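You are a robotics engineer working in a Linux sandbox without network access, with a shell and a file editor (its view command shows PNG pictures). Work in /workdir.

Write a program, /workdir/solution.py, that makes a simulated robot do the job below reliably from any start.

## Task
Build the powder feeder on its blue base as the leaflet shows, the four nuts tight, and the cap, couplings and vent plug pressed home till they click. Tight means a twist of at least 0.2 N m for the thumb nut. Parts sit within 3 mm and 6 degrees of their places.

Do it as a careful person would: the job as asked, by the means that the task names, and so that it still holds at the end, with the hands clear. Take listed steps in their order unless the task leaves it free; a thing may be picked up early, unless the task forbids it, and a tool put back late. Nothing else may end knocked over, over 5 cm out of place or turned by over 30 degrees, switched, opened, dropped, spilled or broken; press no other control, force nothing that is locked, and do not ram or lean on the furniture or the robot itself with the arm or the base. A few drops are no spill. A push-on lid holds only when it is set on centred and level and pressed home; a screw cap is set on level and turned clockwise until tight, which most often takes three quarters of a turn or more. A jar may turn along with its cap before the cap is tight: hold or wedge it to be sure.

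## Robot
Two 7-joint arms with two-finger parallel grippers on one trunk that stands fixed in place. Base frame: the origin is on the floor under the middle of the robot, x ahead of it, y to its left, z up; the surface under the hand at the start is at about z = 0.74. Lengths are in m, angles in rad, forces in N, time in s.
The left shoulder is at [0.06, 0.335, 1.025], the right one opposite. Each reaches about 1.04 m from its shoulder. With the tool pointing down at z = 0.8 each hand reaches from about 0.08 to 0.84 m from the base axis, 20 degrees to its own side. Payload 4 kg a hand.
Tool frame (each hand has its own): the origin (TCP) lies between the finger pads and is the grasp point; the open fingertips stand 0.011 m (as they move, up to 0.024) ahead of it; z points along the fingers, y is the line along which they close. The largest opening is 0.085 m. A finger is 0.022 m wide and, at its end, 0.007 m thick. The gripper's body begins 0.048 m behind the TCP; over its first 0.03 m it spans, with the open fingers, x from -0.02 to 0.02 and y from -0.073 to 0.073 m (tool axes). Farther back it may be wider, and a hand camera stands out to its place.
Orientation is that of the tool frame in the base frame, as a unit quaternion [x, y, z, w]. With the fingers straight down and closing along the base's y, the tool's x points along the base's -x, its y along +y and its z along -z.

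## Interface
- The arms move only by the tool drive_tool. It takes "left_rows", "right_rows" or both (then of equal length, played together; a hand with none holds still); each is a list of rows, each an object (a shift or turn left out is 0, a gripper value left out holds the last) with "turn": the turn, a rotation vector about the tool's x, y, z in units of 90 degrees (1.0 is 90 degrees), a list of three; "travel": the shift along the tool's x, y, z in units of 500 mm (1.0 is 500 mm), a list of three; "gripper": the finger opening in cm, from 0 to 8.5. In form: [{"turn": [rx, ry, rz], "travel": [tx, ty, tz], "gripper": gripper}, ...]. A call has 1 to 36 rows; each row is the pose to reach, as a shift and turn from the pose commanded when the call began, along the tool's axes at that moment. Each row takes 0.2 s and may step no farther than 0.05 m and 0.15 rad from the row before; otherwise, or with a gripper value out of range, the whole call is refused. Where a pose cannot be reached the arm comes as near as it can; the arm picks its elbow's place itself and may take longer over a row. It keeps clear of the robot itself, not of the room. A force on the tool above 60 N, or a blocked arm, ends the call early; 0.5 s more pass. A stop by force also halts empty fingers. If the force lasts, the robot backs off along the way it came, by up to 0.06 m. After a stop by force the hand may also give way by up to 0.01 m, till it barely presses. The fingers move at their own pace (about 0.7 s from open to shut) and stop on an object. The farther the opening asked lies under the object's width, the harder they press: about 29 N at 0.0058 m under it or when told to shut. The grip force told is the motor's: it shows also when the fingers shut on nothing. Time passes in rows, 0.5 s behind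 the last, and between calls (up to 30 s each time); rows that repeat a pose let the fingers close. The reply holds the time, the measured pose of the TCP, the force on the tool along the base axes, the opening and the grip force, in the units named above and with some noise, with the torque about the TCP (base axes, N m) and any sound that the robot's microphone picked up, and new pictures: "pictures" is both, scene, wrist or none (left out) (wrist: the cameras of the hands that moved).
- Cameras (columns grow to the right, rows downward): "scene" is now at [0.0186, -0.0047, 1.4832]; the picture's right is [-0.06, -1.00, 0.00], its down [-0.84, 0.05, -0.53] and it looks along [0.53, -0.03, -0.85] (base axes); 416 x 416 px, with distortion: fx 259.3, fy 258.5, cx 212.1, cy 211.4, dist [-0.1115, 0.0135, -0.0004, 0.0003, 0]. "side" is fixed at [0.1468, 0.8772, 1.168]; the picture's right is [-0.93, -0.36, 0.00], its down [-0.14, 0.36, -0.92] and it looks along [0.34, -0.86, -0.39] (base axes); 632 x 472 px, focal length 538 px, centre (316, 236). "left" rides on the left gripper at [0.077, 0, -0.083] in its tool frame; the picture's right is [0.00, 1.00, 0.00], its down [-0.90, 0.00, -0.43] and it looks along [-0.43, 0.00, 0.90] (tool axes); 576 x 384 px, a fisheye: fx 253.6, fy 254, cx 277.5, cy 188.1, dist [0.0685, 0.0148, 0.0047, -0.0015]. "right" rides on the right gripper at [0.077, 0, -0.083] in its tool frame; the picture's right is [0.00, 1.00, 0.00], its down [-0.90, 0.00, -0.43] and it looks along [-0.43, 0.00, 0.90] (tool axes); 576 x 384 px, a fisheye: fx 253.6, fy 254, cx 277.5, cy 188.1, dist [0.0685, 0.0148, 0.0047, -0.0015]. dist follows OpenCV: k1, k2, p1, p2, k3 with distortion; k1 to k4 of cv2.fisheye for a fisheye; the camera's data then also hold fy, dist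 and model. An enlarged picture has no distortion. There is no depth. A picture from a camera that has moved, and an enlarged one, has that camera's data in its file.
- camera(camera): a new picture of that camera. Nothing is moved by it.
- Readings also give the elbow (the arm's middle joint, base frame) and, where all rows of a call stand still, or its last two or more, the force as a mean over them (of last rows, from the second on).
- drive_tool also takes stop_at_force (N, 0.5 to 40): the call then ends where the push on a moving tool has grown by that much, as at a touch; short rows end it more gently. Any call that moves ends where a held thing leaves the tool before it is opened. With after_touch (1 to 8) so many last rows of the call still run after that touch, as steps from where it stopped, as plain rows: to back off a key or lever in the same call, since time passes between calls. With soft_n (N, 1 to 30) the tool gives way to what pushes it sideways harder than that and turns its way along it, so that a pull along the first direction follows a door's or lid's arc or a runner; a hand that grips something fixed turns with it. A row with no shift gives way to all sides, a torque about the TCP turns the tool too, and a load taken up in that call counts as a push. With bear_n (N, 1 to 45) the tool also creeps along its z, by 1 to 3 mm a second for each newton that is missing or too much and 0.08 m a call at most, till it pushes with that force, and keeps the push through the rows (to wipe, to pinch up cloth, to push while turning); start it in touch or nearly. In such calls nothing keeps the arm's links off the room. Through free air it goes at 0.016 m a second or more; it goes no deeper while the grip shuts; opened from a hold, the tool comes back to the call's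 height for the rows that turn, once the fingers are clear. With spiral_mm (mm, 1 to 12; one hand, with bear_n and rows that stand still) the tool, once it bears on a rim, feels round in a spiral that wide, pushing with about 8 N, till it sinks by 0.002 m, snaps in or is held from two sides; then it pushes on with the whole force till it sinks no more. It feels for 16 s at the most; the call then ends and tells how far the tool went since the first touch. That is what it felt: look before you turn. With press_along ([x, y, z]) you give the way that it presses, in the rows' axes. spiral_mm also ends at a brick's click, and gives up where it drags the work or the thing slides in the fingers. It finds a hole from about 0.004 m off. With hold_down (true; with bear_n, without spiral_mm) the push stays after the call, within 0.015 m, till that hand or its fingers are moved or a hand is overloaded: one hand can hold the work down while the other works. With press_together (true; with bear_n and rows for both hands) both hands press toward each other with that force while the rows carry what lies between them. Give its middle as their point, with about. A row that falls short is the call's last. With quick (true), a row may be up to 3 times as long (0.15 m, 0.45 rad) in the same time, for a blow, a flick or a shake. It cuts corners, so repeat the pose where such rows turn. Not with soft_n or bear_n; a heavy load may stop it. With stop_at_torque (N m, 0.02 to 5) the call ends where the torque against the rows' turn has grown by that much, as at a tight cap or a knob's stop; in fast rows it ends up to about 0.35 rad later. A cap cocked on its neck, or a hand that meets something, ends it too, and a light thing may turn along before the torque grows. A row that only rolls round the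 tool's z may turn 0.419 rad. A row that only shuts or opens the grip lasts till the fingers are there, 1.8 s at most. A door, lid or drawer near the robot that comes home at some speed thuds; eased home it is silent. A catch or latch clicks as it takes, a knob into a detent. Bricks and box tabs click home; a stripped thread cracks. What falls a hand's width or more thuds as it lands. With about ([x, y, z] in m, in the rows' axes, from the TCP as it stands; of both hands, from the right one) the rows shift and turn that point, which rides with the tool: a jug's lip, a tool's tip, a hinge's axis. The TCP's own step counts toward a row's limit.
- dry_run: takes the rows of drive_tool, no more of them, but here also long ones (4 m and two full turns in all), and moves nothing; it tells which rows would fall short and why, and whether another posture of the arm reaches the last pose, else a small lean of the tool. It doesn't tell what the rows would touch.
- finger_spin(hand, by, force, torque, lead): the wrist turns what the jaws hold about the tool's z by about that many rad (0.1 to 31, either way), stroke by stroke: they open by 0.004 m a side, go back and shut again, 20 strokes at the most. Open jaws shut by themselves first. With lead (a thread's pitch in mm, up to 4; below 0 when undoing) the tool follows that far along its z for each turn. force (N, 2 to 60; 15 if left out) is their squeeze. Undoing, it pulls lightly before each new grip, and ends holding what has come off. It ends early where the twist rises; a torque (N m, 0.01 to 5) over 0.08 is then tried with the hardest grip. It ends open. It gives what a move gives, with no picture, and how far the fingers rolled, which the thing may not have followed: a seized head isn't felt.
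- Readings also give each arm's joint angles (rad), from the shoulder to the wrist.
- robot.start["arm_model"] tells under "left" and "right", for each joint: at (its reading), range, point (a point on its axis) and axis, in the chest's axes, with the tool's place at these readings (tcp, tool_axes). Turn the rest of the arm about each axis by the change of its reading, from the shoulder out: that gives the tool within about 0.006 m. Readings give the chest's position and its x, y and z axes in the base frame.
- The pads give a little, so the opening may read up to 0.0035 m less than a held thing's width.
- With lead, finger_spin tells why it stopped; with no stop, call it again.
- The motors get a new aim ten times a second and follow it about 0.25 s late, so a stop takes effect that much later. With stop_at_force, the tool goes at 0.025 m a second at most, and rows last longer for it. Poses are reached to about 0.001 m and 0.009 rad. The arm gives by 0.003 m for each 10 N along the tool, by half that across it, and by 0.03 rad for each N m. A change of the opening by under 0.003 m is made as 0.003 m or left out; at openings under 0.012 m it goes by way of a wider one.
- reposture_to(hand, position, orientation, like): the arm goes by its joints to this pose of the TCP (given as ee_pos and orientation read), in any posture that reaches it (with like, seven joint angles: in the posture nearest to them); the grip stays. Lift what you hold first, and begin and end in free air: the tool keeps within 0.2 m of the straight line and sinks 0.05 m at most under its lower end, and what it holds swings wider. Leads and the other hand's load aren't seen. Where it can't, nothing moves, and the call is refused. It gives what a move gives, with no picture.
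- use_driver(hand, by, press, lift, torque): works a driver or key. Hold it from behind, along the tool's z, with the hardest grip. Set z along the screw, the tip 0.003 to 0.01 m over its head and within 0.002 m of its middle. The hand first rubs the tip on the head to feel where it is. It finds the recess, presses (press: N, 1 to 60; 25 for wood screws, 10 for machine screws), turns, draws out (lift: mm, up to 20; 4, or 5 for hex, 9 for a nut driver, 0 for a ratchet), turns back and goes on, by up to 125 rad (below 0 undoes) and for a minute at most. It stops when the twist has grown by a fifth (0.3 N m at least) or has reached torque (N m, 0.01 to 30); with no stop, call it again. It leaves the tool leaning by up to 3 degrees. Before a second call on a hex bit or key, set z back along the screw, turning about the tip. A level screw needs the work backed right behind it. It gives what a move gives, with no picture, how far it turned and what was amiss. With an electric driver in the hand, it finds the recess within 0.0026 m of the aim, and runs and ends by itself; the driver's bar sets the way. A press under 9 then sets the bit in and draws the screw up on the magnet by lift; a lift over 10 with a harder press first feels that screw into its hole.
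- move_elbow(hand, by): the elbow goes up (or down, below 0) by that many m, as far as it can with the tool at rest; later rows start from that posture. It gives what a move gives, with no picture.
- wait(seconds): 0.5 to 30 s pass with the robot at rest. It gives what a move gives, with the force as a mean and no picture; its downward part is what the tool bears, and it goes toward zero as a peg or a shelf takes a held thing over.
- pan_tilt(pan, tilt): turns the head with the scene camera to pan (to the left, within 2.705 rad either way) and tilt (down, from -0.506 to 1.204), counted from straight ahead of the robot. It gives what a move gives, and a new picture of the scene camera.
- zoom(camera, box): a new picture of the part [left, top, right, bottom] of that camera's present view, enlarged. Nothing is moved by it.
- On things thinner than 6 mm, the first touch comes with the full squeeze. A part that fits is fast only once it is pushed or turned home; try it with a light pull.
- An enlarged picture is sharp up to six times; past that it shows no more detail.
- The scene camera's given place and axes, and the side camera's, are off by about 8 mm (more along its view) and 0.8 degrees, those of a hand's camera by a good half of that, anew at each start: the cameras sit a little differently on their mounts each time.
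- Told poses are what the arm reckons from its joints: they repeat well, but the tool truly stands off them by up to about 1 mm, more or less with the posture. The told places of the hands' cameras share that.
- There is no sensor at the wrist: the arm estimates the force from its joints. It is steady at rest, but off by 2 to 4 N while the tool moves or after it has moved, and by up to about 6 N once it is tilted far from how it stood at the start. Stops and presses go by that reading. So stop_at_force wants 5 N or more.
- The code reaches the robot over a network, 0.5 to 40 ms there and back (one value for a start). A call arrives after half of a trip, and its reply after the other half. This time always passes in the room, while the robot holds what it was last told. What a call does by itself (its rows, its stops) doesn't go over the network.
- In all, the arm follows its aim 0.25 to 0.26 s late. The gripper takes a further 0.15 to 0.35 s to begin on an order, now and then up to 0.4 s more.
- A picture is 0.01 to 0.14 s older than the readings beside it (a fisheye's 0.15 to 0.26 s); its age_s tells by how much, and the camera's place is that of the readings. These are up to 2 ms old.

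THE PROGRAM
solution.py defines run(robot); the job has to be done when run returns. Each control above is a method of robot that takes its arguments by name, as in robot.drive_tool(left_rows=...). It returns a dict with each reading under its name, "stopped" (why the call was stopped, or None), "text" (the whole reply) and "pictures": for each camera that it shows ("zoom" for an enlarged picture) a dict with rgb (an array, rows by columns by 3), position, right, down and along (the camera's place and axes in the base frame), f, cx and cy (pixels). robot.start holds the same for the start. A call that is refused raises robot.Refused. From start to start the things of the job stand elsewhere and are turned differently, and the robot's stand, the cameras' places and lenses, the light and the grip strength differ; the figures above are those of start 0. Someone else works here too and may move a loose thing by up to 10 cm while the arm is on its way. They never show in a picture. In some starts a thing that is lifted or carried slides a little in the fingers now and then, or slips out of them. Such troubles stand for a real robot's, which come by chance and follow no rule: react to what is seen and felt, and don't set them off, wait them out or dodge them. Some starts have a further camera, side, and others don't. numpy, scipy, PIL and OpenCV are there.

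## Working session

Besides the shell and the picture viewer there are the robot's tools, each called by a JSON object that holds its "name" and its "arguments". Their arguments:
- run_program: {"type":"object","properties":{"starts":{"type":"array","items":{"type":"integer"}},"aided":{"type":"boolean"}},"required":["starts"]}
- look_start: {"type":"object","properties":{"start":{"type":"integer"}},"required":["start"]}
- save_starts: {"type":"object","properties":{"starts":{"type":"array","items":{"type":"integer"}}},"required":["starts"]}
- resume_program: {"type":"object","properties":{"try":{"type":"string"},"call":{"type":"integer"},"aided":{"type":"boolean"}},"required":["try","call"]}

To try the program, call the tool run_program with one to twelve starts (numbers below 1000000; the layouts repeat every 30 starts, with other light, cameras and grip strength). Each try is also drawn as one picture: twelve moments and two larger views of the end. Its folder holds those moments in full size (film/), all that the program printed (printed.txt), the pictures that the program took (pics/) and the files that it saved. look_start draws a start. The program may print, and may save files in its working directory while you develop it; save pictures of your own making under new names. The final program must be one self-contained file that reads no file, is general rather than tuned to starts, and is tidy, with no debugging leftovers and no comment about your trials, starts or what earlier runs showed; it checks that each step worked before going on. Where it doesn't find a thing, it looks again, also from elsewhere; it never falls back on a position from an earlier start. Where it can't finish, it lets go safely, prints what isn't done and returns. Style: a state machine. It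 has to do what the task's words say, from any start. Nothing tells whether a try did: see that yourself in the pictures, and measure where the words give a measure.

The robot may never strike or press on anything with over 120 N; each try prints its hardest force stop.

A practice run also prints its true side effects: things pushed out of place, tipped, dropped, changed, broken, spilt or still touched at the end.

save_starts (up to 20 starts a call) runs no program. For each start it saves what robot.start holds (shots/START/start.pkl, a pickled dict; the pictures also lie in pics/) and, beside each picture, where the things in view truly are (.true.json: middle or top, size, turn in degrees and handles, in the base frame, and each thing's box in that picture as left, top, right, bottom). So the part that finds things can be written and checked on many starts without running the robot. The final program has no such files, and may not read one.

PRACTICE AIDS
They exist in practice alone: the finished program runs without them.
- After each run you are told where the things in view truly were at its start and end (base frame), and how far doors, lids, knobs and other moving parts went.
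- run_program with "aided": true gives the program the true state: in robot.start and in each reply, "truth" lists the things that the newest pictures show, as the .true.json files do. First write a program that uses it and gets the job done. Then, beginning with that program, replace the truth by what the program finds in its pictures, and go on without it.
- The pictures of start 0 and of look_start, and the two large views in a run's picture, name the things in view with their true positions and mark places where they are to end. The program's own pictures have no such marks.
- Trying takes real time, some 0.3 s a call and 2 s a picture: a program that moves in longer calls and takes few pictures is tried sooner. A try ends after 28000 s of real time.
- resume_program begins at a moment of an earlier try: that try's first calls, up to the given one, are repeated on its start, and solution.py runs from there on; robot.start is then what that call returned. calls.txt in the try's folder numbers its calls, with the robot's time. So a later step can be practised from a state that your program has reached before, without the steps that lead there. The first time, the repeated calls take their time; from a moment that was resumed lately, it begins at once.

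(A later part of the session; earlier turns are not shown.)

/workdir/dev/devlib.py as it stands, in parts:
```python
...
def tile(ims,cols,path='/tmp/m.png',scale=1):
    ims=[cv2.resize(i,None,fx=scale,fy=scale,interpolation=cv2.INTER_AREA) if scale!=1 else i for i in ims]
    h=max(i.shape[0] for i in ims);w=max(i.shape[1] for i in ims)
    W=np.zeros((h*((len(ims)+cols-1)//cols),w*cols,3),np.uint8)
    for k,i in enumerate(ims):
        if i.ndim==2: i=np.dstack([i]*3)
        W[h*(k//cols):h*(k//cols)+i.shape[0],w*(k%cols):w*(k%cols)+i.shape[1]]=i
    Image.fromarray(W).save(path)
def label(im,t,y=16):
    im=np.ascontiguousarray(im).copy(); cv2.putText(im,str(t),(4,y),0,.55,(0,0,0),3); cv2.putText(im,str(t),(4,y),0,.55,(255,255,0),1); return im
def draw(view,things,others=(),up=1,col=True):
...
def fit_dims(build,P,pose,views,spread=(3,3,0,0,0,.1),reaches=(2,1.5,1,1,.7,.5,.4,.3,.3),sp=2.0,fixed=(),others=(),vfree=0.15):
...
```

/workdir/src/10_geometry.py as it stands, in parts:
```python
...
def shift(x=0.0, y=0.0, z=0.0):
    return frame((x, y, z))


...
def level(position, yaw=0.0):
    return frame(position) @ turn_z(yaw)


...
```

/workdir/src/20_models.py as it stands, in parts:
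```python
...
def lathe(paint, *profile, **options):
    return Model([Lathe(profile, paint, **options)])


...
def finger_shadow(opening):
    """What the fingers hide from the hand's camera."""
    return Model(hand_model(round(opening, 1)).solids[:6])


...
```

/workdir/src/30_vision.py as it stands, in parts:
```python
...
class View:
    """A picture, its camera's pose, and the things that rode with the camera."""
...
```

```bash
cd /workdir && cat dev/hooks.py dev/spy.py dev/subsets.py dev/exp4_run.py dev/t_plan.py dev/t_detect.py dev/devlib.py dev/lg.sh dev/build.py
```

```text
# ---- development hooks
cv2.setNumThreads(1)
def desc(a, p):
    return 'd%.0f t%.0f s%.2f' % (np.linalg.norm(a.to_wrist(p)), np.sign(p[2, 0])*angle_between(p[:3, 2], -Z)/DEG, a.strain(p))
def mname(m):
    return next((k.name for k in KINDS.values() if k.model is m), 'pads')
_support = support
def support(model, pose, views, others=()):
    s = _support(model, pose, views, others); f = sys._getframe(1); who = f.f_code.co_name
    if who == 'judge' and f.f_back.f_code.co_name == 'inspect': who = 'inspect'
    if who in ('inspect', 'align', 'verify', 'confirm', 'measure_load', 'measure_nut', 'pick', 'check_feeder') and views:
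        log(f' {who} {mname(model)} sup {s:.2f}', show(pose), f'eye {np.linalg.norm(views[0].eye-place(pose)):.0f}')
        ims = [draw(v, [(model, pose)], others) for v in views[-2:]]
        Spy.k += 1; cv2.imwrite(f'd_{Spy.k:04d}_{Spy.n}_{who}_{mname(model).replace(" ", "")}.jpg', np.hstack(ims)[..., ::-1], [1, 80])
    return s
Spy.k = 0
_assign = World.assign
def assign(self, search, finds, least):
    _assign(self, search, finds, least)
    for t in self.things:
        for f in finds:
            if f.pose is t.pose: log(f' found {t.kind.name} {f.score:.2f}', t.middle, 'lean %.0f yaw %.0f' % (angle_between(t.pose[:3, 2], Z)/DEG, heading(t.pose)/DEG))
World.assign = assign
class DevJob(Job):
    def run(self):
        for st in State:
            if st is not State.DONE: setattr(self, st.name.lower(), self.wrap(st.name, getattr(self, st.name.lower())))
        Job.run(self)
    def wrap(self, name, f):
        def call():
            log(name, self.steps[0].part if self.steps else '', f'cpu {time.process_time():.0f}', 'swivel', *['%.0f' % (a.swivel()/DEG) for a in self.arms])
            try: return f()
            except (Setback, self.robot.Refused) as e:
                log('!!! SETBACK', name, self.steps[0].part if self.steps else '', e); raise
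        return call
    def survey(self):
        r = Job.survey(self)
        for a in self.arms: log(' mount', a.side, '%.2f' % a.mount_support, place(a.mount)-place(TOLD_MOUNT), rotvec(a.mount@inverse(TOLD_MOUNT))/DEG)
        log(' table', *self.world.extent, 'leaflet', None if self.world.leaflet is None else place(self.world.leaflet), 'missing', [t.kind.name for t in self.world.missing()])
        pickle.dump(({i: t.pose for i, t in enumerate(self.world.things)}, self.world.extent, self.world.leaflet), open('world.pkl', 'wb'))
        pickle.dump({a.side: (a.mount, a.wood, a.camera_offset) for a in self.arms}, open('mounts.pkl', 'wb'))
        return r
    def adopt(s, hop, state):
        r = Job.adopt(s, hop, state); h = s.hop; pl = s.planner(h.thing); w = h.hold.width
        rooms = pl.room_at_work(h.take, w+4), pl.room_at_work(h.put, w+4)
        log(f'>> {h.thing.kind.name} {h.arm.side[0]} {h.seat.finish.name} {"rack" if h.seat.receiver is s.world.rack else ""} c{h.cost:.1f} hc{h.hold.cost:.1f} w{w:.0f} | {desc(h.arm,h.take)} room {rooms[0]:.0f} | {desc(h.arm,h.put)} room {rooms[1]:.0f}')
        return r
    def note_load(s, held):
        old = s.hop.hold.held; Job.note_load(s, held)
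        log(' load', place(held)-place(old), rotvec(held@inverse(old))/DEG)
    def sink(s, goal, heights):
        left = Job.sink(s, goal, heights); e = inverse(goal)@s.arm.pose
        log(f' sink left {left:.1f} xy', (place(s.arm.pose)-place(goal))[:2], 'rot', rotvec(e)/DEG)
        return left
def which_start(robot):
    for s in range(30):
        d = pickle.load(open(f'/workdir/shots/{s}/start.pkl', 'rb'))
        if np.abs(np.array(d['left_ee_pos'])-robot.start['left_ee_pos']).max() < 6e-4 and np.abs(np.array(d['right_ee_pos'])-robot.start['right_ee_pos']).max() < 6e-4: return s
def prepare(job, start): pass
def run(robot):
    import resource, traceback
    start = which_start(robot); log('start', start, os.getcwd())
    job = DevJob(Spy(robot)); prepare(job, start)
    try: job.run()
    except Exception:
        log(traceback.format_exc()); raise
    finally: log('END cpu %.0f rss %d' % (time.process_time(), resource.getrusage(0).ru_maxrss/1024))
import pickle, time, sys, os
np.set_printoptions(precision=2, suppress=True, linewidth=200)
_LOG = open('log.txt', 'w')
class Spy:
    "logs every call"
    n = 0; t = 0.0; truth = {}
    def __init__(s, robot):
        s.robot = robot; s.start = robot.start; s.Refused = robot.Refused
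        if 'left' not in s.start.get('pictures', {}):
            s.start = {**pickle.load(open('/workdir/shots/0/start.pkl','rb')), **{k: v for k, v in robot.wait(seconds=0.5).items() if k != 'pictures'}}
    def __getattr__(s, name):
        f = getattr(s.robot, name)
        def call(**kw):
            r = f(**kw); Spy.n += 1; Spy.t = r.get('time', Spy.t)
            for th in r.get('truth') or []:
                c = np.r_[1000*np.array(th['centre']), th.get('yaw', 0), th.get('tilt', 0)]; old = Spy.truth.setdefault(th['name'], [])
                if not any(np.abs(c-o).max() < 1.5 for o in old[-4 if 'nut' in th['name'] else -1:]):
                    if old and Spy.t > 100: log('   truth', th['name'], c)
                    old.append(c)
            if name in ('zoom', 'camera'): return r
            h = 'left' if 'left_rows' in kw or kw.get('hand') == 'left' else 'right' if 'right_rows' in kw or kw.get('hand') == 'right' else None
            opts = {k: (v if not isinstance(v, list) else np.round(v, 3).tolist()) for k, v in kw.items() if not k.endswith('_rows')}
            if name == 'dry_run':
                log('  dry', h, r['text'][:300].replace('\n', ' | ')); return r
            known = ('time', 'left_', 'right_', 'chest', 'head pan', 'left joints', 'right joints')
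            extra = ' | '.join(l for l in r['text'].split('\n') if l and not l.startswith(known))
            if h:
                log(f"  {name[:5]} {h[0]} n{len(kw.get(h+'_rows', []))}", opts or '', 1000*np.array(r[h+'_ee_pos']), 'F', np.array(r[h+'_wrist_force']),
                    'w%.1f g%.0f' % (1000*r[h+'_grip_width'], r[h+'_grasp_force']), 'j', np.array(r[h+'_joint angles'])[[3, 5, 6]], extra)
            elif extra: log('  ', name, extra)
            return r
        return call
def log(*a):
    print(f'{Spy.n} {Spy.t:.0f}s', *a, file=_LOG, flush=True)
def show(pose):
    r = rotvec(pose)/DEG
    return f'{place(pose)} z-axis{pose[:2,2]/DEG} yaw {heading(pose)/DEG:.1f}'
def draw(view, things, others=(), name=None):
    im = view.rgb.copy()
    for m, p in things:
        o = Outline(view, m, p, [t for t in things if t[1] is not p]+list(others))
        if not len(o): continue
        off, w = o.offsets(3)
        for u, a, b in zip(o.uv, off, w):
            cv2.circle(im, (int(u[0]), int(u[1])), 1, (0, 255, 0) if b > 0.2 and abs(a) < 1.5 else (255, 0, 255), -1)
    if name: cv2.imwrite(f'd_{Spy.n:04d}_{name}.jpg', im[..., ::-1])
    return im
def prepare(job, start):
    def only(*names): return [s for s in STEPS if s.part in names]
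    on_table = start in (3, 11, 17, 6, 21, 12)
    if start in (1, 2): job.steps = list(STEPS[:5])
    if start in (4, 5): job.steps = only('chamber ring', 'cover', 'black shoe', 'white shoe')
    if start in (7, 14): job.steps = only('chamber ring', 'cover') + [nut_step(0, Finish.RUN_DOWN)]
    if start in (3, 11, 17): job.steps = only('yellow coupling', 'green coupling')
    if start in (6, 21, 12): job.steps = list(STEPS[-6:])
    if on_table:
        survey = job.survey
        def first():
            r = survey(); job.world.base.fitted = False; job.world.cover.fitted = True; return r
        job.survey = first
def ik(arm, pose, swivel):
    axis, to_wrist = pose[:3, 2], arm.to_wrist(pose)
    distance = np.linalg.norm(to_wrist); ahead = to_wrist / distance
    along = (UPPER_ARM ** 2 - FOREARM ** 2 + distance ** 2) / (2 * distance)
    left = unit(np.cross(Z, ahead))
    up = math.cos(swivel) * np.cross(ahead, left) + math.sin(swivel) * arm.outward * left
    elbow = along * ahead + math.sqrt(UPPER_ARM ** 2 - along ** 2) * up
    u, f = unit(elbow), unit(to_wrist - elbow)
    links = [Z, u, f, axis]; hinges = [Y] + [unit(np.cross(a, b)) for a, b in zip(links, links[1:])] + [-pose[:3, 1]]
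    q = []
    for k in range(4):
        q.append(arm.outward * math.atan2(np.cross(hinges[k], hinges[k+1]) @ links[k], hinges[k] @ hinges[k+1]))
        if k < 3: q.append(angle_between(links[k], links[k+1]))
    q[0] *= -1
    return np.array(q)
def run(robot):
    start = which_start(robot); rec = []; rng = np.random.default_rng(start)
    class R:
        def __init__(s): s.start = robot.start; s.Refused = robot.Refused
        def __getattr__(s, n):
            def call(**kw):
                r = getattr(robot, n)(**kw); rec.append((n, kw, {k: v for k, v in r.items() if k != 'pictures'})); Spy.t = r.get('time', Spy.t); Spy.n += 1
                h = kw.get('hand') or ('left' if 'left_rows' in kw else 'right')
                log(n[:6], h[0], np.array(r[h+'_joint angles']), 1000*np.array(r[h+'_ee_pos']), ' | '.join(l for l in r['text'].split('\n') if l and not l.startswith(('time', 'left_', 'right_', 'chest', 'head pan', 'left joints', 'right joints')))[:200])
                return r
            return call
    rb = R(); arms = [Arm(rb, s) for s in ('left', 'right')]
    def repost(a, pose, sw):
        q = ik(a, pose, sw); log('like', q)
        try: a.note(rb.reposture_to(hand=a.side, position=(place(pose)/1000).tolist(), orientation=Rotation.from_matrix(pose[:3, :3]).as_quat().tolist(), like=q.tolist()))
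        except robot.Refused as e: log('refused', e)
        a.aim = a.pose; log('swivel %.0f miss %.1f' % (a.swivel()/DEG, a.miss(pose)))
    for a in arms:
        log('ik check', ik(a, a.pose, a.swivel()), np.array(robot.start[a.side+'_joint angles']))
        repost(a, pointing_down((420, a.outward*600, 1030), a.outward*30*DEG), 20*DEG)
    a = arms[start % 2]
    for k in range(14):
        while True:
            p = pointing_down((rng.uniform(280, 620), a.outward*rng.uniform(-150, 450), rng.uniform(960, 1010)), rng.uniform(-2.5, 2.5), rng.choice([0, 0, -18, 18, 30, -30])*DEG)
            if a.strain(p) < .8: break
        a.drive(Planner.crossing(a, a.pose, p, 0)); log('swivel %.0f miss %.1f' % (a.swivel()/DEG, a.miss(p)))
        if k in (4, 10): a.lift_elbow(); log('swivel %.0f miss %.1f' % (a.swivel()/DEG, a.miss(p)))
        if k == 7: a.note(rb.move_elbow(hand=a.side, by=-0.02)); log('swivel %.0f miss %.1f' % (a.swivel()/DEG, a.miss(p)))
        if k in (12, 13): repost(a, p, 15*DEG)
    pickle.dump((({k: v for k, v in robot.start.items() if k != 'pictures'}), rec), open('rec.pkl', 'wb'))
"""offline: ideal robot, no vision; checks that plans, viewpoints and routes exist"""
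exec(open('/workdir/dev/devlib.py').read())
cv2.setNumThreads(1)
class Fake:
    class Refused(Exception): pass
    def __init__(s): s.start=pickle.load(open('/workdir/shots/0/start.pkl','rb'))
T=[0]
def drive(self,path,opening=None,**o):
    prev=self.pose
    for p in path:
        c=inverse(prev)@p
        assert np.linalg.norm(place(c))<47 and np.linalg.norm(rotvec(c))<.135,(place(c),rotvec(c))
        self.roll+=wrap(self.wrist_joints(p)[2]-self.roll); prev=p
        if abs(self.roll)>3.0: print('   ROLL',self.roll)
    self.pose=path[-1]; T[0]+=.2*len(path)+.5
    if opening is not None: self.opening=opening
    return True
Arm.drive=drive; Arm.swivel=lambda s:.2
def set_opening(s,o): s.opening=o if o else JOB.hop.hold.width-1; T[0]+=1.5
Arm.set_opening=set_opening
def press(s,*a,**k): s.clicked=True
Arm.press=press
def desc(a,p):
    w=a.wrist_joints(p); return 'd%.0f t%.0f s%.2f'%(np.linalg.norm(a.to_wrist(p)),np.sign(p[2,0])*angle_between(p[:3,2],-Z)/DEG,a.strain(p))
class J(Job):
    def survey(s):
        P,s.world.extent,s.world.leaflet=pickle.load(open(f'/workdir/dev/worlds/{S}.pkl','rb'))
        for i,t in enumerate(s.world.things):
            if P[i] is not None: t.pose,t.lost=P[i],False
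        s.steps=[x for x in s.steps]
        for t in s.world.missing():
            t.pose=level(s.planner(t).free_spots[-1]); t.lost=False
        s.surveyed=True; return State.CHOOSE
    def adopt(s,hop,state):
        r=Job.adopt(s,hop,state); h=s.hop; pl=s.planner(h.thing); w=h.hold.width
        rooms=pl.room_at_work(h.take,w+4),pl.room_at_work(h.put,w+4)
        line=f'  {h.thing.kind.name:15s} {h.arm.side[0]} {h.seat.finish.name:8s}{"rack" if h.seat.receiver is s.world.rack else "":4s} c{h.cost:.1f} hc{h.hold.cost:.1f} w{w:.0f} | {desc(h.arm,h.take)} room {rooms[0]:.0f} | {desc(h.arm,h.put)} room {rooms[1]:.0f}'
        s.n+=1
        if VERB or h.cost>(6.5 if h.seat.finish is Finish.PARK else 4) : print(line)
        return r
    n=0
    def inspect(s):
        h=s.hop; o=min(h.hold.width+14,WIDEST); s.go(s.arm,s.planner().viewpoint(s.arm,h.take,h.thing.middle,o,h.thing),o); return State.PICK
    def pick(s):
        h=s.hop; d=h.thing.heights[1]-apply(h.take,finger_shadow(h.hold.width).corners)[:,2].min()
        s.go(s.arm,raised(h.take,d+HOVER),s.planner(h.thing).opening_for(h.take,h.hold.width)); s.sink(h.take,(0,)); s.arm.set_opening(0)
        h.thing.held=True; s.note_load(h.hold.held); s.arm.move(raised(s.arm.pose,35)); return State.ALIGN
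    def align(s):
        a,seat=s.arm,s.hop.seat; o=None if a.load else s.hop.hold.width+10
        if seat.receiver: s.go(a,s.planner().viewpoint(a,s.hover(),seat.mouth,o or a.opening,seat.receiver),o)
        s.go(a,s.hover(),o); return State.INSERT if a.load else State.SCREW
    def screw(s): s.home=True; s.hop.thing.pose=s.hop.seat.pose; return State.RELEASE
    def verify(s):
        s.hop.thing.fitted=True; s.steps.pop(0); s.setbacks=0; s.shunned=[]; return State.CHOOSE
VERB=sys.argv[1]=='v'
for S in map(int,sys.argv[2:]):
    t0=time.time(); T[0]=0; print('==',S); JOB=J(Fake()); JOB.run(); print('   hops',JOB.n,'cpu %.0f'%(time.time()-t0),'sim %.0f'%T[0],flush=True)
exec(open('/workdir/dev/devlib.py').read())
cv2.setNumThreads(1)
_as=World.assign
def assign(self,search,finds,least):
    _as(self,search,finds,least)
    for t in self.things:
        for f in finds:
            if f.pose is t.pose: t.score=f.score
World.assign=assign
for s in map(int,sys.argv[2:]):
    V=load_survey(s,int(sys.argv[1])); t0=time.time(); S=stations_of(V); W=World(); W.extent=table_extent(S); W.leaflet=find_leaflet(S); lf=W.leaflet
    W.find_missing(S,PLAUSIBLE); T=truth(s)
    if W.missing(): print('missing',[t.kind.name for t in W.missing()])
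    print('==',s,*W.extent,None if lf is None else (place(lf)[:2],round(heading(lf)/DEG,1)),'%.1fs'%(time.time()-t0),' '.join('%.0f'%(100*t.score) for t in W.things if t.pose is not None))
    nn=0
    for th in W.things:
        k=th.kind
        if th.pose is None: print('   ',k.name,'NONE'); continue
        c=th.middle; tt=[t for t in T if TNAME[t['name']]==k.name]; lean=angle_between(th.pose[:3,2],Z)/DEG
        e=min([(np.linalg.norm(1000*np.array(t['centre'][:2])-c[:2]),wrap(heading(th.pose)-t['yaw']*DEG,2*math.pi/max(k.turns,1))/DEG if k.turns else 0) for t in tt],default=(0,0))
        bad=e[0]>4 or abs(e[1])>10
        if k.name=='nut' and bad: nn+=1; bad=nn>1
        if bad or th.score<.55 or (lean>1)!=(k.name.split()[-1] in('coupling','plug')) or th.heights[0]>745: print(f'    {k.name:16s} {th.score:.2f} {c} lean {lean:.0f} yaw {heading(th.pose)/DEG:.0f} err {e[0]:.1f} {e[1]:.0f}')
    pickle.dump(({i:t.pose for i,t in enumerate(W.things)},W.extent,W.leaflet),open(f'/workdir/dev/worlds/{s}.pkl','wb'))
    im=mosaic(V).astype(np.uint8).copy(); Image.fromarray(im).save(f'/workdir/dev/worlds/{s}.jpg')
import glob,pickle,sys,os,time
from PIL import Image
for _f in sorted(glob.glob('/workdir/src/[0-9]*.py')):
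    exec(compile(open(_f).read(),_f,'exec'))
np.set_printoptions(precision=2,suppress=True,linewidth=160)
def tile(ims,cols,path='/tmp/m.png',scale=1):
    ims=[cv2.resize(i,None,fx=scale,fy=scale,interpolation=cv2.INTER_AREA) if scale!=1 else i for i in ims]
    h=max(i.shape[0] for i in ims);w=max(i.shape[1] for i in ims)
    W=np.zeros((h*((len(ims)+cols-1)//cols),w*cols,3),np.uint8)
    for k,i in enumerate(ims):
        if i.ndim==2: i=np.dstack([i]*3)
        W[h*(k//cols):h*(k//cols)+i.shape[0],w*(k%cols):w*(k%cols)+i.shape[1]]=i
    Image.fromarray(W).save(path)
def label(im,t,y=16):
    im=np.ascontiguousarray(im).copy(); cv2.putText(im,str(t),(4,y),0,.55,(0,0,0),3); cv2.putText(im,str(t),(4,y),0,.55,(255,255,0),1); return im
def draw(view,things,others=(),up=1,col=True):
    im=cv2.resize(view.rgb,None,fx=up,fy=up,interpolation=cv2.INTER_CUBIC) if up!=1 else view.rgb.copy()
    for m,p in things:
        o=Outline(view,m,p,[t for t in things if t[0] is not m or t[1] is not p]+list(others))
        if not len(o): continue
        off,w=o.offsets(3)
        for u,a,b in zip(o.uv,off,w):
            c=(0,255,0) if b>0.2 and abs(a)<1.3 else (255,0,255)
            if up==1: im[int(u[1]),int(u[0])]=c
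            else: cv2.circle(im,(int(u[0]*up),int(u[1]*up)),1,c,-1)
    return im
def ortho(view,pose,half,res,z=0):
    g=np.arange(-half,half,res)+res/2
    xx,yy=np.meshgrid(g,-g)
    return sample(view.rgb,view.project(apply(pose,np.dstack([xx,yy,np.full_like(xx,z)]))))
from scipy.spatial import cKDTree
def fit_dims(build,P,pose,views,spread=(3,3,0,0,0,.1),reaches=(2,1.5,1,1,.7,.5,.4,.3,.3),sp=2.0,fixed=(),others=(),vfree=0.15):
    "P: dict of params; each view gets a little own shift"
    P=dict(P); names=[n for n in P if n not in fixed]; n=len(names); nv=len(views)
    S=np.r_[spread,[sp]*n,[vfree]*(3*nv)]; tot=np.zeros(len(S)); dv=np.zeros((nv,3))
    for reach in reaches:
        m=build(**P); ms=[build(**{**P,k:P[k]+1e-4}) for k in names]
        rows=[];offs=[];ws=[]
        for iv,v in enumerate(views):
            pv=shift(*dv[iv])@pose
            o=Outline(v,m,pv,others)
            if len(o)<5: continue
            px=max(reach*o.scale,1.5); a,w=o.offsets(px)
            eye=apply(inverse(pv),v.eye); L=m.edges(eye,5.0/o.scale)[0]; idx=cKDTree(L).query(o.local)[1]
            sl=o.slopes(place(pv)); J=np.zeros((len(o),n+3*nv))
            for j,mm in enumerate(ms):
                L2=mm.edges(eye,5.0/o.scale)[0]
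                if len(L2)!=len(L): continue
                J[:,j]=(((L2[idx]-L[idx])/1e-4)@pose[:3,:3].T*sl[:,:3]).sum(1)
            J[:,n+3*iv:n+3*iv+3]=sl[:,:3]
            rows.append(np.hstack([sl,J])*S/px);offs.append(a/px);ws.append(w)
        ch=robust_step(np.vstack(rows),np.concatenate(offs),np.concatenate(ws),tot); tot+=ch; ch=ch*S
        pose=moved(pose,ch[:6]); dv+=ch[6+n:].reshape(-1,3)
        for j,k in enumerate(names): P[k]+=ch[6+j]
    m=build(**P)
    print({k:round(float(x),2) for k,x in P.items()},place(pose),round(heading(pose)/DEG,2),'sup',np.array([support(m,shift(*d)@pose,[v],others) for v,d in zip(views,dv)]))
    return P,pose,m,dv
import json
def load_view(run,n,mount=None,riders=()):
    f=glob.glob(f'/workdir/runs/{run:03d}_*/pics/{n:03d}_zoom.png')[0]
    d=json.load(open(f[:-3]+'json')); d['rgb']=np.array(Image.open(f).convert('RGB'))
    return View(d,TOLD_MOUNT if mount is None else mount,riders)
def load_survey(s,run=15):
    d=pickle.load(open(f'/workdir/runs/{run:03d}_start{s}/survey.pkl','rb')); V=[]
    for x in d['views']:
        v=View.__new__(View); v.__dict__.update(x); v.riders=[(finger_shadow(x['opening']),v.tool)]; V.append(v)
    for h in('left','right'):
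        W=[v for v in V if v.side==h]; w=wood_tint(W)
        for v in W: v.wood=w
    return V
def truth(s):
    return json.load(open(glob.glob(f'/workdir/shots/{s%30}/pics/*scene.true.json')[0]))['things']

def mosaic(V,fn=lambda v:v.rgb,res=1.5,z=740,div=1):
    xx,yy=np.meshgrid(np.arange(1050,150,-res),np.arange(750,-750,-res),indexing='ij'); P=np.dstack([xx,yy,np.full_like(xx,z)]).reshape(-1,3)
    acc=None; ws=np.zeros(len(P))+1e-12
    for v in V:
        k=v.shows(P); d=unit(P[k]-v.eye); w=(-d[:,2])**40
        val=sample(fn(v),v.project(P[k])/div).reshape(k.sum(),-1)
        if acc is None: acc=np.zeros((len(P),val.shape[1]))
        acc[k]+=val*w[:,None]; ws[k]+=w
    return (acc/ws[:,None]).reshape(xx.shape+(-1,))
TNAME={'feeder drive base':'base','glide ring':'glide ring','metering disc':'disc','chamber ring':'chamber ring','chamber cover':'cover','white spreader shoe':'white shoe','black suction shoe':'black shoe','hopper funnel':'funnel','stirrer cone':'stirrer','sight tube':'sight tube','powder sieve':'sieve','hopper lid':'lid','red hub cap':'cap','thumb nut':'nut'}
def stations_of(V):
    S=[]
    for v in V:
        if S and np.linalg.norm(S[-1][0].eye-v.eye)<5: S[-1].append(v)
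        else: S.append([v])
    return [Station(x) for x in S]
#!/bin/bash
# lg.sh run start pattern nlines [width]: condensed log
grep -A$4 -m1 -- "$3" /workdir/runs/$(printf %03d $1)_start$2/log.txt | grep -v "${NOT:- truth }" | grep -vE '^[0-9]+ [0-9]+s   drive . n[0-9]+ +(\{.stop_at_force.: 10.0\} )?\[[^]]*\] F \[[^]]*\] w[0-9.]+ g[0-9]+ j \[[^]]*\] $' | grep -vE '^[0-9]+ [0-9]+s [A-Z]+ ' | grep -v ' move_ ' | sed -e "s/{'stop_at_force': 10.0}/sf/; s/the force on the tool changed by as much as was asked.*/FORCE/; s/  */ /g" | cut -c1-${5:-190}
"""build.py [extra files...] : src/*.py (+ extras) -> solution.py"""
import glob,sys
t=''.join(open(f).read() for f in sorted(glob.glob('/workdir/src/[0-9]*.py')))
for f in sys.argv[1:]:
    t+='\n\n'+open(f).read()
compile(t,'solution.py','exec')
open('/workdir/solution.py','w').write(t)
print(t.count('\n'),'lines')
```

```bash
cd /workdir && ls runs | tr '\n' ' ' | cut -c1-900; echo; cat runs/017_start*/log.txt | grep ' sup ' | awk '{who=$3; i=4; n=""; while($i!="sup"){n=n" "$i; i++}; k=who n; a[k]=a[k]" "$(i+1)} END{for(k in a) print k":"a[k]}' | sort | cut -c1-200; grep -h leaflet runs/017_start*/log.txt | cut -c1-170
```

```text
003_start0 004_start0 005_start0 006_start0 007_start0 008_start0 009_start0 010_start0 011_start0 012_start0 013_start0 014_start0 015_start1 015_start12 015_start2 015_start21 015_start25 015_start3 015_start4 015_start5 015_start6 015_start7 015_start8 015_start9 016_start10 016_start11 016_start13 016_start14 016_start15 016_start16 016_start17 016_start18 016_start19 016_start20 016_start22 016_start23 017_start1 017_start11 017_start12 017_start14 017_start17 017_start2 017_start21 017_start3 017_start4 017_start5 017_start6 017_start7 018_start2 018_start25 018_start3 018_start6 

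align base: 0.77 0.77 0.48 0.84 0.79 0.81 0.80 0.79 0.83 0.82 0.78 0.74 0.82 0.81 0.85 0.87 0.83 0.77
align cover: 0.77 0.86 0.85 0.88 0.87 0.81 0.83 0.82 0.80
align funnel: 0.76 0.75 0.75 0.75 0.74 0.76 0.77 0.74 0.74
align rack: 0.89 0.89 0.85 0.85 0.88
confirm base: 0.77 0.64 0.55 0.81 0.77 0.79 0.49 0.64 0.64 0.73 0.60 0.79 0.63 0.82 0.71 0.67
confirm black shoe: 0.69 0.87 0.80 0.82
confirm cap: 0.95
confirm chamber ring: 0.61 0.74 0.57 0.66 0.69
confirm cover: 0.72 0.07 0.07 0.68 0.83 0.85 0.76 0.80 0.86 0.79 0.70 0.73 0.71 0.73 0.81 0.87 0.67
confirm disc: 0.92
confirm funnel: 0.70 0.59 0.64 0.60 0.55 0.58 0.61 0.51 0.64 0.73
confirm glide ring: 0.88
confirm green coupling: 0.91 0.95 0.94 0.96 0.95
confirm nut: 0.80 0.83
confirm rack: 0.83 0.76 0.88 0.56
confirm stirrer: 0.87 0.75 0.79 0.73 0.24 0.78 0.64
confirm white shoe: 0.77 0.77
confirm yellow coupling: 0.94 0.96 0.94 0.91 0.95
inspect black shoe: 0.93 0.88 0.86 0.99 1.00
inspect cap: 1.00
inspect chamber ring: 0.77 0.78 0.77 0.78 0.71
inspect cover: 0.78 0.12 0.79 0.85 0.36 0.84 0.89 0.91
inspect disc: 0.99
inspect funnel: 0.79 0.74
inspect glide ring: 0.88
inspect green coupling: 0.96 0.96 0.94 0.96 0.85
inspect nut: 0.86 0.94
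inspect stirrer: 0.92 0.89 0.85 0.85 0.46 0.49 0.85
inspect white shoe: 1.00 0.60
inspect yellow coupling: 0.52 0.53 0.52 0.53 0.56 0.52 0.46 0.54 0.52 0.92 0.96 0.95 0.95 0.84
measure_load black shoe: 0.59 0.64 0.76 0.88 0.86 0.88 0.75 0.79 0.80 0.81
measure_load cap: 0.87 0.88
measure_load chamber ring: 0.51 0.51 0.59 0.61 0.49 0.51 0.52 0.55 0.51 0.55
measure_load cover: 0.74 0.76 0.72 0.75 0.21 0.34 0.37 0.37 0.37 0.37 0.12 0.27 0.11 0.28 0.83 0.83 0.77 0.79 0.82 0.82 0.83 0.82 0.80 0.80
measure_load disc: 0.94 0.95
measure_load funnel: 0.50 0.53
measure_load glide ring: 0.87 0.86
measure_load green coupling: 0.91 0.91 0.85 0.85 0.85 0.84 0.88 0.91 0.81 0.82 0.80 0.81
measure_load nut: 0.78 0.83 0.78 0.82
measure_load stirrer: 0.73 0.74 0.54 0.53 0.73 0.74 0.49 0.45 0.75 0.75 0.51 0.51 0.70 0.74 0.50 0.49 0.52 0.71 0.73 0.72 0.42 0.44 0.70 0.70 0.51 0.51 0.57 0.80 0.48 0.48 0.73 0.74 0.44 0.45
measure_load white shoe: 0.59 0.63 0.69 0.70
measure_load yellow coupling: 0.81 0.81 0.93 0.91 0.85 0.85 0.84 0.84 0.90 0.92 0.85 0.91 0.82 0.88
measure_nut nut: 0.53 0.68 0.70 0.51 0.81 0.63 0.61 0.72
verify black shoe: 0.81 0.90
verify cap: 0.95
verify chamber ring: 0.58 0.69 0.70 0.69 0.66
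verify cover: 0.55 0.85 0.78 0.84 0.87
verify disc: 0.96
verify funnel: 0.71
verify glide ring: 0.92
verify green coupling: 0.96 0.95
verify nut: 0.82 0.84
verify stirrer: 0.31 0.35 0.32 0.37 0.81 0.75 0.28 0.33 0.74 0.75 0.71 0.79
verify white shoe: 0.78 0.78
verify yellow coupling: 0.95 0.52
72 60s  table [ 204. -696.] [900. 597.] leaflet [663. 219. 740.] missing []
97 76s  table [ 204. -498.] [897. 744.] leaflet [633. 438. 740.] missing []
72 61s  table [ 402. -546.] [1059.  744.] leaflet [840. 357. 740.] missing []
72 58s  table [ 303. -546.] [996. 744.] leaflet [723. 447. 740.] missing []
90 75s  table [ 303. -546.] [996. 744.] leaflet [744. 399. 740.] missing []
107 84s  table [ 402. -648.] [1047.  648.] leaflet [870. 195. 740.] missing ['sieve']
114 100s  table [ 351. -696.] [1044.  597.] leaflet [780. 240. 740.] missing []
107 88s  table [ 351. -498.] [1047.  744.] leaflet [801. 357. 740.] missing []
106 85s  table [ 402. -498.] [1059.  744.] leaflet [816. 435. 740.] missing []
79 70s  table [ 351. -696.] [1038.  597.] leaflet [804. 237. 740.] missing []
70 58s  table [ 252. -648.] [948. 648.] leaflet [687. 315. 740.] missing []
```

```bash
cd /workdir && python - <<'E'
import pickle,numpy as np
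d=pickle.load(open('shots/0/start.pkl','rb'))
print(d['arm_model']['left'].keys())
z=[];
for s in range(30):
    d=pickle.load(open(f'shots/{s}/start.pkl','rb'))
    z.append(np.r_[d['left_ee_pos'],d['right_ee_pos']])
z=np.array(z);print(z.min(0),z.max(0))
E
head -40 runs/018_start*1/log.txt | cut -c1-200 | head -60
```

```text
dict_keys(['at', 'range', 'point', 'axis', 'slides', 'tcp', 'tool_axes'])
[ 0.4113  0.0764  1.0012  0.4379 -0.3904  0.9943] [ 0.5373  0.44    1.1018  0.5248 -0.0818  1.099 ]head: cannot open 'runs/018_start*1/log.txt' for reading: No such file or directory
```

```bash
cd /workdir && grep -n 'funnel' runs/017_start12/log.txt | head -20 | cut -c1-200; ls runs/017_start12/pics | head -80 | tr '\n' ' '; echo; grep -n 'funnel' runs/017_start21/log.txt | head -20 | cut -c1-200; grep -n 'funnel' runs/017_start6/log.txt | head -20 | cut -c1-200
```

```text
2:0 0s SURVEY funnel cpu 0 swivel 18 33
37:97 76s  found funnel 0.76 [526.78 -34.63 773.5 ] lean 0 yaw -0
54:97 76s CHOOSE funnel cpu 34 swivel 15 13
55:97 76s >> funnel l SET  c0.3 hc0.1 w58 | d666 t-18 s0.08 room 25 | d366 t-18 s0.16 room 25
56:97 76s INSPECT funnel cpu 34 swivel 15 13
58:100 111s  inspect funnel sup 0.79 [527.2  -33.31 744.37] z-axis[0. 0.] yaw -90.0 eye 193
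59:100 111s PICK funnel cpu 34 swivel 33 13
61:103 113s  confirm funnel sup 0.70 [527.34 -33.4  744.7 ] z-axis[0. 0.] yaw -90.0 eye 182
67:109 122s    truth hopper funnel [526. -34. 808. -90.   0.]
69:109 122s ALIGN funnel cpu 34 swivel 34 13
70:110 128s    truth hopper funnel [287. 336. 839.  67.   2.]
73:114 131s    truth hopper funnel [313. 385. 814.   7.   2.]
75:116 132s  measure_load funnel sup 0.50 [312.82 384.98 786.12] z-axis[0.55 0.35] yaw 4.0 eye 159
76:116 132s  measure_load funnel sup 0.53 [311.72 384.87 785.68] z-axis[0.85 0.38] yaw 4.0 eye 160
79:118 132s INSERT funnel cpu 35 swivel 11 13
80:119 134s    truth hopper funnel [313. 385. 807.   7.   2.]
82:120 135s    truth hopper funnel [313. 385. 804.   7.   2.]
84:121 136s    truth hopper funnel [313. 385. 801.   7.   2.]
86:122 137s    truth hopper funnel [313. 386. 782.   7.   1.]
89:122 137s RELEASE funnel cpu 35 swivel 11 13
000_left.json 000_left.png 000_right.json 000_right.png 000_scene.json 000_scene.png 000_side.json 000_side.png 008_zoom.json 008_zoom.png 009_zoom.json 009_zoom.png 010_zoom.json 010_zoom.png 011_zoom.json 011_zoom.png 014_zoom.json 014_zoom.png 018_zoom.json 018_zoom.png 021_zoom.json 021_zoom.png 025_zoom.json 025_zoom.png 026_zoom.json 026_zoom.png 027_zoom.json 027_zoom.png 028_zoom.json 028_zoom.png 031_zoom.json 031_zoom.png 032_zoom.json 032_zoom.png 033_zoom.json 033_zoom.png 034_zoom.json 034_zoom.png 038_zoom.json 038_zoom.png 039_zoom.json 039_zoom.png 040_zoom.json 040_zoom.png 041_zoom.json 041_zoom.png 046_zoom.json 046_zoom.png 047_zoom.json 047_zoom.png 048_zoom.json 048_zoom.png 049_zoom.json 049_zoom.png 052_zoom.json 052_zoom.png 056_zoom.json 056_zoom.png 059_zoom.json 059_zoom.png 063_zoom.json 063_zoom.png 064_zoom.json 064_zoom.png 065_zoom.json 065_zoom.png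 066_zoom.json 066_zoom.png 069_zoom.json 069_zoom.png 073_zoom.json 073_zoom.png 076_zoom.json 076_zoom.png 080_zoom.json 080_zoom.png 081_zoom.json 081_zoom.png 082_zoom.json 082_zoom.png 
2:0 0s SURVEY funnel cpu 0 swivel 12 37
40:107 84s  found funnel 0.49 [ 699.39 -423.02  761.61] lean 67 yaw -86
57:107 84s SEARCH funnel cpu 43 swivel 11 -22
80:183 181s CHOOSE funnel cpu 49 swivel 17 -52
81:183 181s >> funnel r SET  c2.2 hc0.1 w58 | d699 t-25 s0.55 room 21 | d622 t42 s0.09 room 15
82:183 181s INSPECT funnel cpu 49 swivel 17 -52
89:189 188s !!! SETBACK INSPECT funnel the right arm does not reach its goal
90:189 188s RECOVER funnel cpu 49 swivel 17 -81
92:190 189s CHOOSE funnel cpu 49 swivel 17 -80
93:190 189s >> funnel r SET  c2.2 hc0.1 w58 | d699 t-25 s0.55 room 21 | d622 t42 s0.09 room 15
94:190 189s INSPECT funnel cpu 49 swivel 17 -80
101:196 194s !!! SETBACK INSPECT funnel the right arm does not reach its goal
102:196 194s RECOVER funnel cpu 49 swivel 17 -83
104:197 195s CHOOSE funnel cpu 49 swivel 17 -91
105:197 195s >> funnel r SET  c2.2 hc0.1 w58 | d699 t-25 s0.55 room 21 | d622 t42 s0.09 room 15
106:197 195s INSPECT funnel cpu 49 swivel 17 -91
113:203 201s !!! SETBACK INSPECT funnel the right arm does not reach its goal
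114:203 201s RECOVER funnel cpu 49 swivel 17 -91
116:204 202s CHOOSE funnel cpu 49 swivel 17 -89
117:204 202s >> funnel r SET  c2.2 hc0.1 w58 | d699 t-25 s0.55 room 21 | d622 t42 s0.09 room 15
2:0 0s SURVEY funnel cpu 0 swivel 18 -34
6:3 9s !!! SETBACK SURVEY funnel there is no free way for the hand
7:3 9s RECOVER funnel cpu 1 swivel -1 -14
9:4 10s SURVEY funnel cpu 1 swivel -1 -14
10:4 10s !!! SETBACK SURVEY funnel there is no free way for the hand
11:4 10s RECOVER funnel cpu 1 swivel -1 -14
13:5 11s SURVEY funnel cpu 1 swivel -1 -14
14:5 11s !!! SETBACK SURVEY funnel there is no free way for the hand
15:5 11s RECOVER funnel cpu 1 swivel -1 -14
17:6 13s SURVEY funnel cpu 1 swivel -1 -15
18:6 13s !!! SETBACK SURVEY funnel there is no free way for the hand
19:6 13s RECOVER funnel cpu 1 swivel -1 -15
21:7 14s SURVEY funnel cpu 1 swivel -1 -16
22:7 14s !!! SETBACK SURVEY funnel there is no free way for the hand
23:7 14s RECOVER funnel cpu 1 swivel -1 -16
25:8 15s SURVEY funnel cpu 1 swivel -1 -18
26:8 15s !!! SETBACK SURVEY funnel there is no free way for the hand
27:8 15s RECOVER funnel cpu 2 swivel -1 -18
29:9 16s SURVEY funnel cpu 2 swivel -1 -21
30:9 16s !!! SETBACK SURVEY funnel there is no free way for the hand
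```

```bash
cd /workdir && grep -n 'funnel sup' runs/017_start21/log.txt | head -12 | cut -c1-200; grep -n 'funnel sup' runs/017_start6/log.txt | head -6 | cut -c1-200; ls runs/017_start12/pics | grep png | tr '\n' ' ' | cut -c 400-1100; cat > /tmp/t1.py <<'E'
exec(open('/workdir/dev/devlib.py').read())
ims=[]
for s,ns in((12,(100,103,116)),):
  for n in ns:
    for k in (n-1,n,n+1):
        f=f'/workdir/runs/017_start{s}/pics/{k:03d}_zoom.png'
        if os.path.exists(f): ims.append(label(np.array(Image.open(f).convert('RGB')),f'{s} {k}')); break
tile(ims,3)
E
python /tmp/t1.py
```

```text
83:83 108s  inspect funnel sup 0.74 [ 567.67 -210.79  739.45] z-axis[0. 0.] yaw -150.0 eye 192
86:86 110s  confirm funnel sup 0.73 [ 567.42 -210.51  740.01] z-axis[0. 0.] yaw -150.0 eye 183
m.png 064_zoom.png 065_zoom.png 066_zoom.png 069_zoom.png 073_zoom.png 076_zoom.png 080_zoom.png 081_zoom.png 082_zoom.png 083_zoom.png 086_zoom.png 089_zoom.png 093_zoom.png 096_zoom.png 097_zoom.png 098_zoom.png 099_zoom.png 103_zoom.png 106_zoom.png 110_zoom.png 114_zoom.png 117_zoom.png 123_zoom.png 128_zoom.png 129_zoom.png 132_zoom.png 133_zoom.png 134_zoom.png 143_zoom.png 147_zoom.png 150_zoom.png 156_zoom.png 160_zoom.png 164_zoom.png 165_zoom.png 171_zoom.png 179_zoom.png 182_zoom.png 187_zoom.png 188_zoom.png 189_zoom.png 190_zoom.png 193_zoom.png 194_zoom.png 195_zoom.png 196_zoom.png 200_zoom.png 203_zoom.png 208_zoom.png 213_zoom.png 216_zoom.png 217_zoom.png 224_zoom.png 231_zo
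```

View /tmp/m.png

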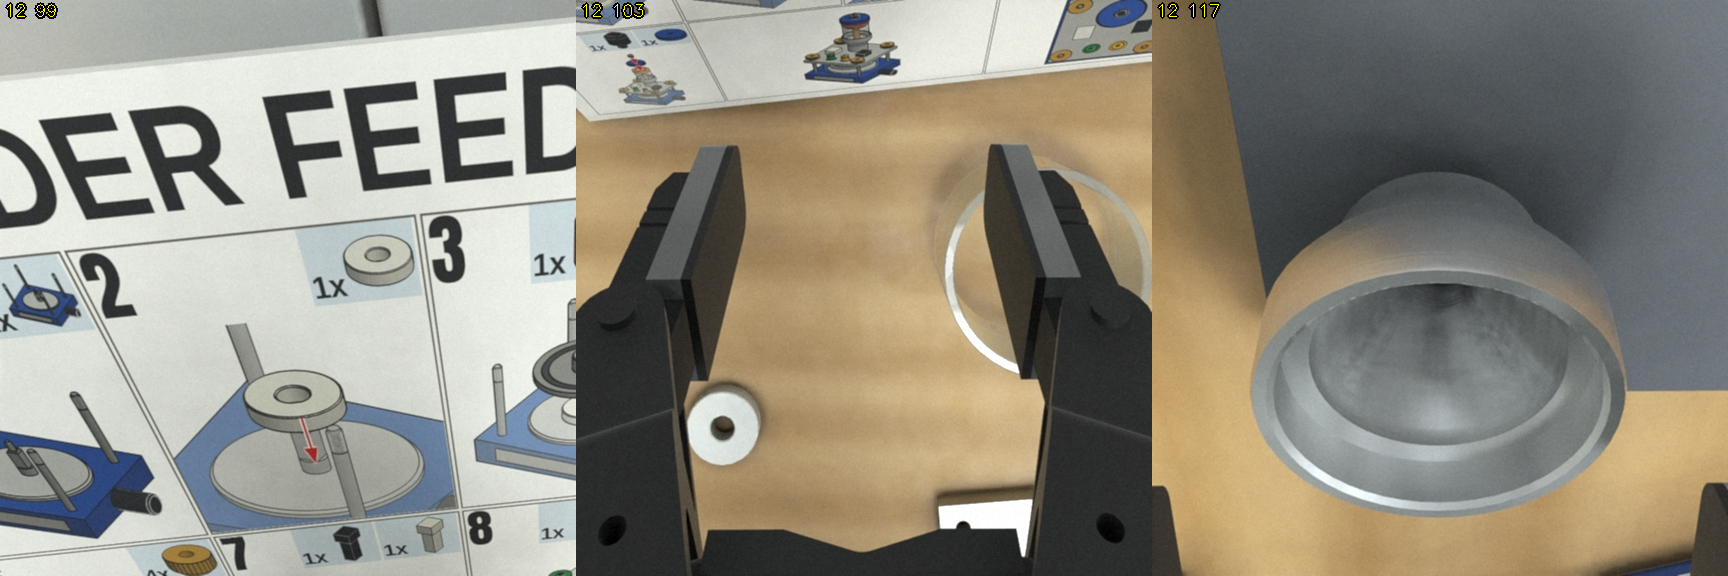

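```bash
cd /workdir && cat > /tmp/t1.py <<'E'
exec(open('/workdir/dev/devlib.py').read())
ims=[]
for k in (123,132,133,134,143,147):
    f=f'/workdir/runs/017_start12/pics/{k:03d}_zoom.png'
    ims.append(label(np.array(Image.open(f).convert('RGB')),f'{k}'))
tile(ims,3,scale=.8)
E
python /tmp/t1.py; ls runs/008_start0 runs/005_start0 | head -60 | tr '\n' ' '
```

```text
runs/005_start0: calls.txt film film.png pics printed.txt solution.py survey.pkl z_black_suction_shoe_0.png z_black_suction_shoe_1.png z_chamber_cover_0.png z_chamber_cover_1.png z_chamber_ring_0.png z_chamber_ring_1.png z_feeder_drive_base_0.png z_feeder_drive_base_1.png z_glide_ring_0.png z_glide_ring_1.png z_green_0.png z_green_1.png z_hopper_funnel_0.png z_hopper_funnel_1.png z_hopper_lid_0.png z_hopper_lid_1.png z_metering_disc_0.png z_metering_disc_1.png z_powder_sieve_0.png z_powder_sieve_1.png z_rack_0.png z_rack_1.png z_red_hub_cap_0.png z_red_hub_cap_1.png z_sight_tube_0.png z_sight_tube_1.png z_stirrer_cone_0.png z_stirrer_cone_1.png z_thumb_nut_0.png z_thumb_nut_1.png z_vent_0.png z_vent_1.png z_white_spreader_shoe_0.png z_white_spreader_shoe_1.png z_yellow_0.png z_yellow_1.png  runs/008_start0: calls.txt film film.png low.pkl pics printed.txt solution.py 
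```

View /tmp/m.png

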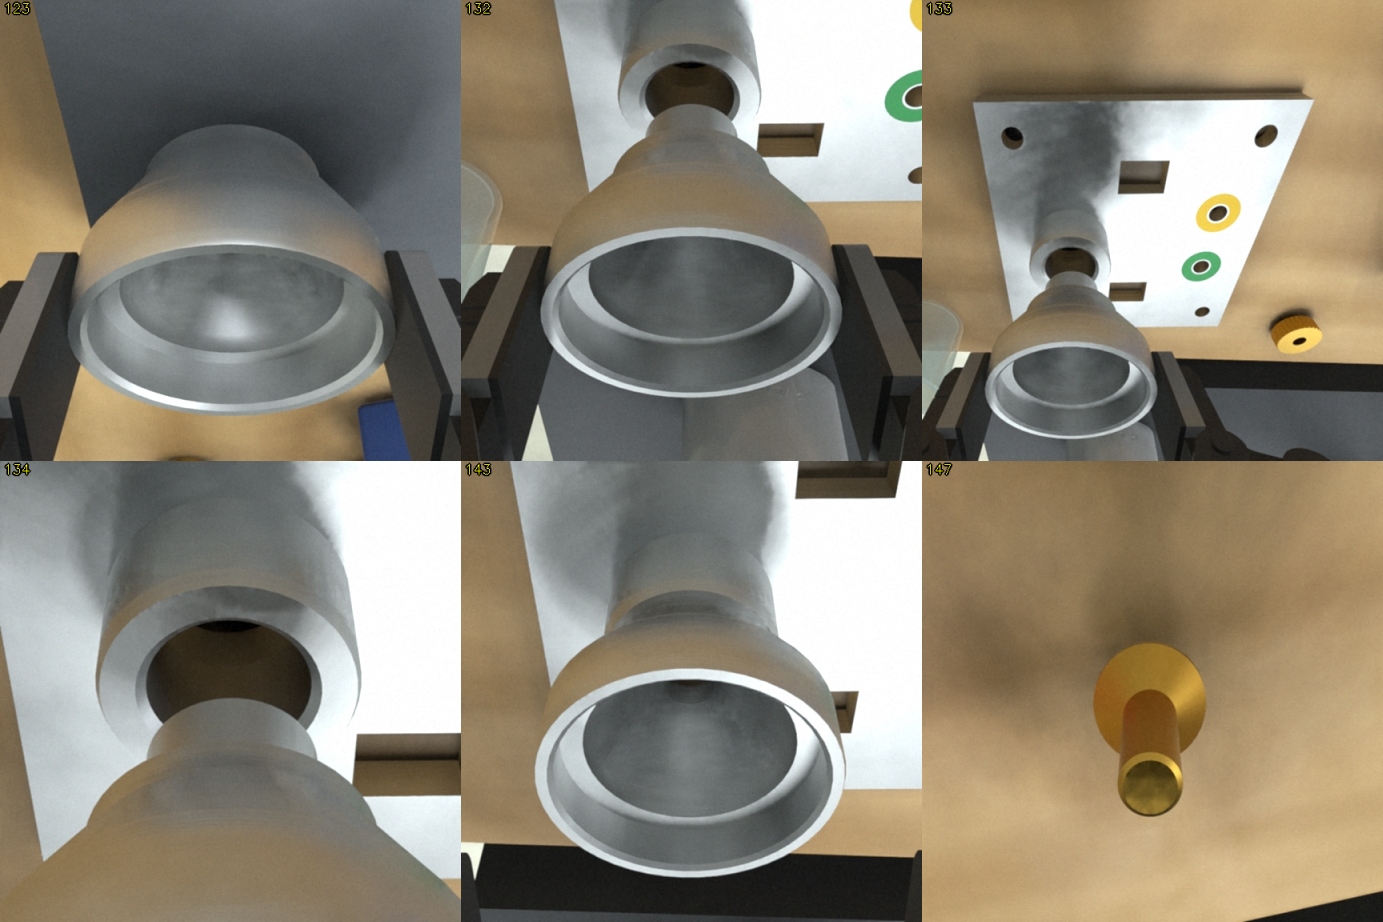

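```bash
cd /workdir && cat > /tmp/t1.py <<'E'
exec(open('/workdir/dev/devlib.py').read())
M=pickle.load(open('/workdir/runs/017_start12/mounts.pkl','rb'))['left']
def lv(n,op):
    f=f'/workdir/runs/017_start12/pics/{n:03d}_zoom.png'
    d=json.load(open(f[:-3]+'json')); d['rgb']=np.array(Image.open(f).convert('RGB')); d['position']=np.array(d['position'])-M[2]/1000
    return View(d,M[0],[(finger_shadow(op),np.eye(4))])
def build(r0,zc,rc,z1,z2,R,H,rb,zl,rl):
    return lathe("metal",(5.6,0),(r0-1,0),(r0,1),(r0,zc),(rc,zc),(rc,z1),(R,z2),(R,H-.5),(R-.5,H),(rb+1,H),(rb,H-1),(rb,zl),(rl,zl),(5.6,17.5))
P=dict(r0=12,zc=18,rc=19,z1=25,z2=41,R=29,H=56,rb=25.5,zl=46,rl=21)
V=[lv(132,57),lv(134,57)]
pose=level((312.8,385,786.1))
P1,p,m,dv=fit_dims(build,P,pose,V,spread=(2,2,2,.02,.02,0),fixed=('H','R','r0'))
ims=[draw(v,[(m,shift(*d)@p)]) for v,d in zip(V,dv)]
V=[lv(114,72),lv(117,72),lv(123,57)]
P2,p,m,dv=fit_dims(build,P,level((527.3,-33.4,745)),V,spread=(2,2,2,0,0,0),fixed=('H','r0'),vfree=.4)
ims+=[draw(v,[(m,shift(*d)@p)]) for v,d in zip(V[1:],dv[1:])]
tile(ims,2)
d=pickle.load(open('/workdir/runs/008_start0/low.pkl','rb')); print(type(d), list(d)[:40] if isinstance(d,dict) else len(d))
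E
python /tmp/t1.py
```

```text
{'r0': 12.0, 'zc': 17.99, 'rc': 18.98, 'z1': 22.21, 'z2': 40.23, 'R': 29.0, 'H': 56.0, 'rb': 25.12, 'zl': 45.8, 'rl': 20.8} [311.87 385.01 786.07] -0.01 sup [0.58 0.76]
{'r0': 12.0, 'zc': 19.04, 'rc': 19.04, 'z1': 23.15, 'z2': 41.96, 'R': 29.0, 'H': 56.0, 'rb': 25.39, 'zl': 46.01, 'rl': 20.88} [527.37 -33.52 744.91] 0.0 sup [0.8  0.74 0.73]
<class 'dict'> ['funnel', 'sieve', 'vent', 'yellow', 'lid', 'rack', 'shaft', 'stirrer', 'white', 'cap', 'glide', 'disc']
```

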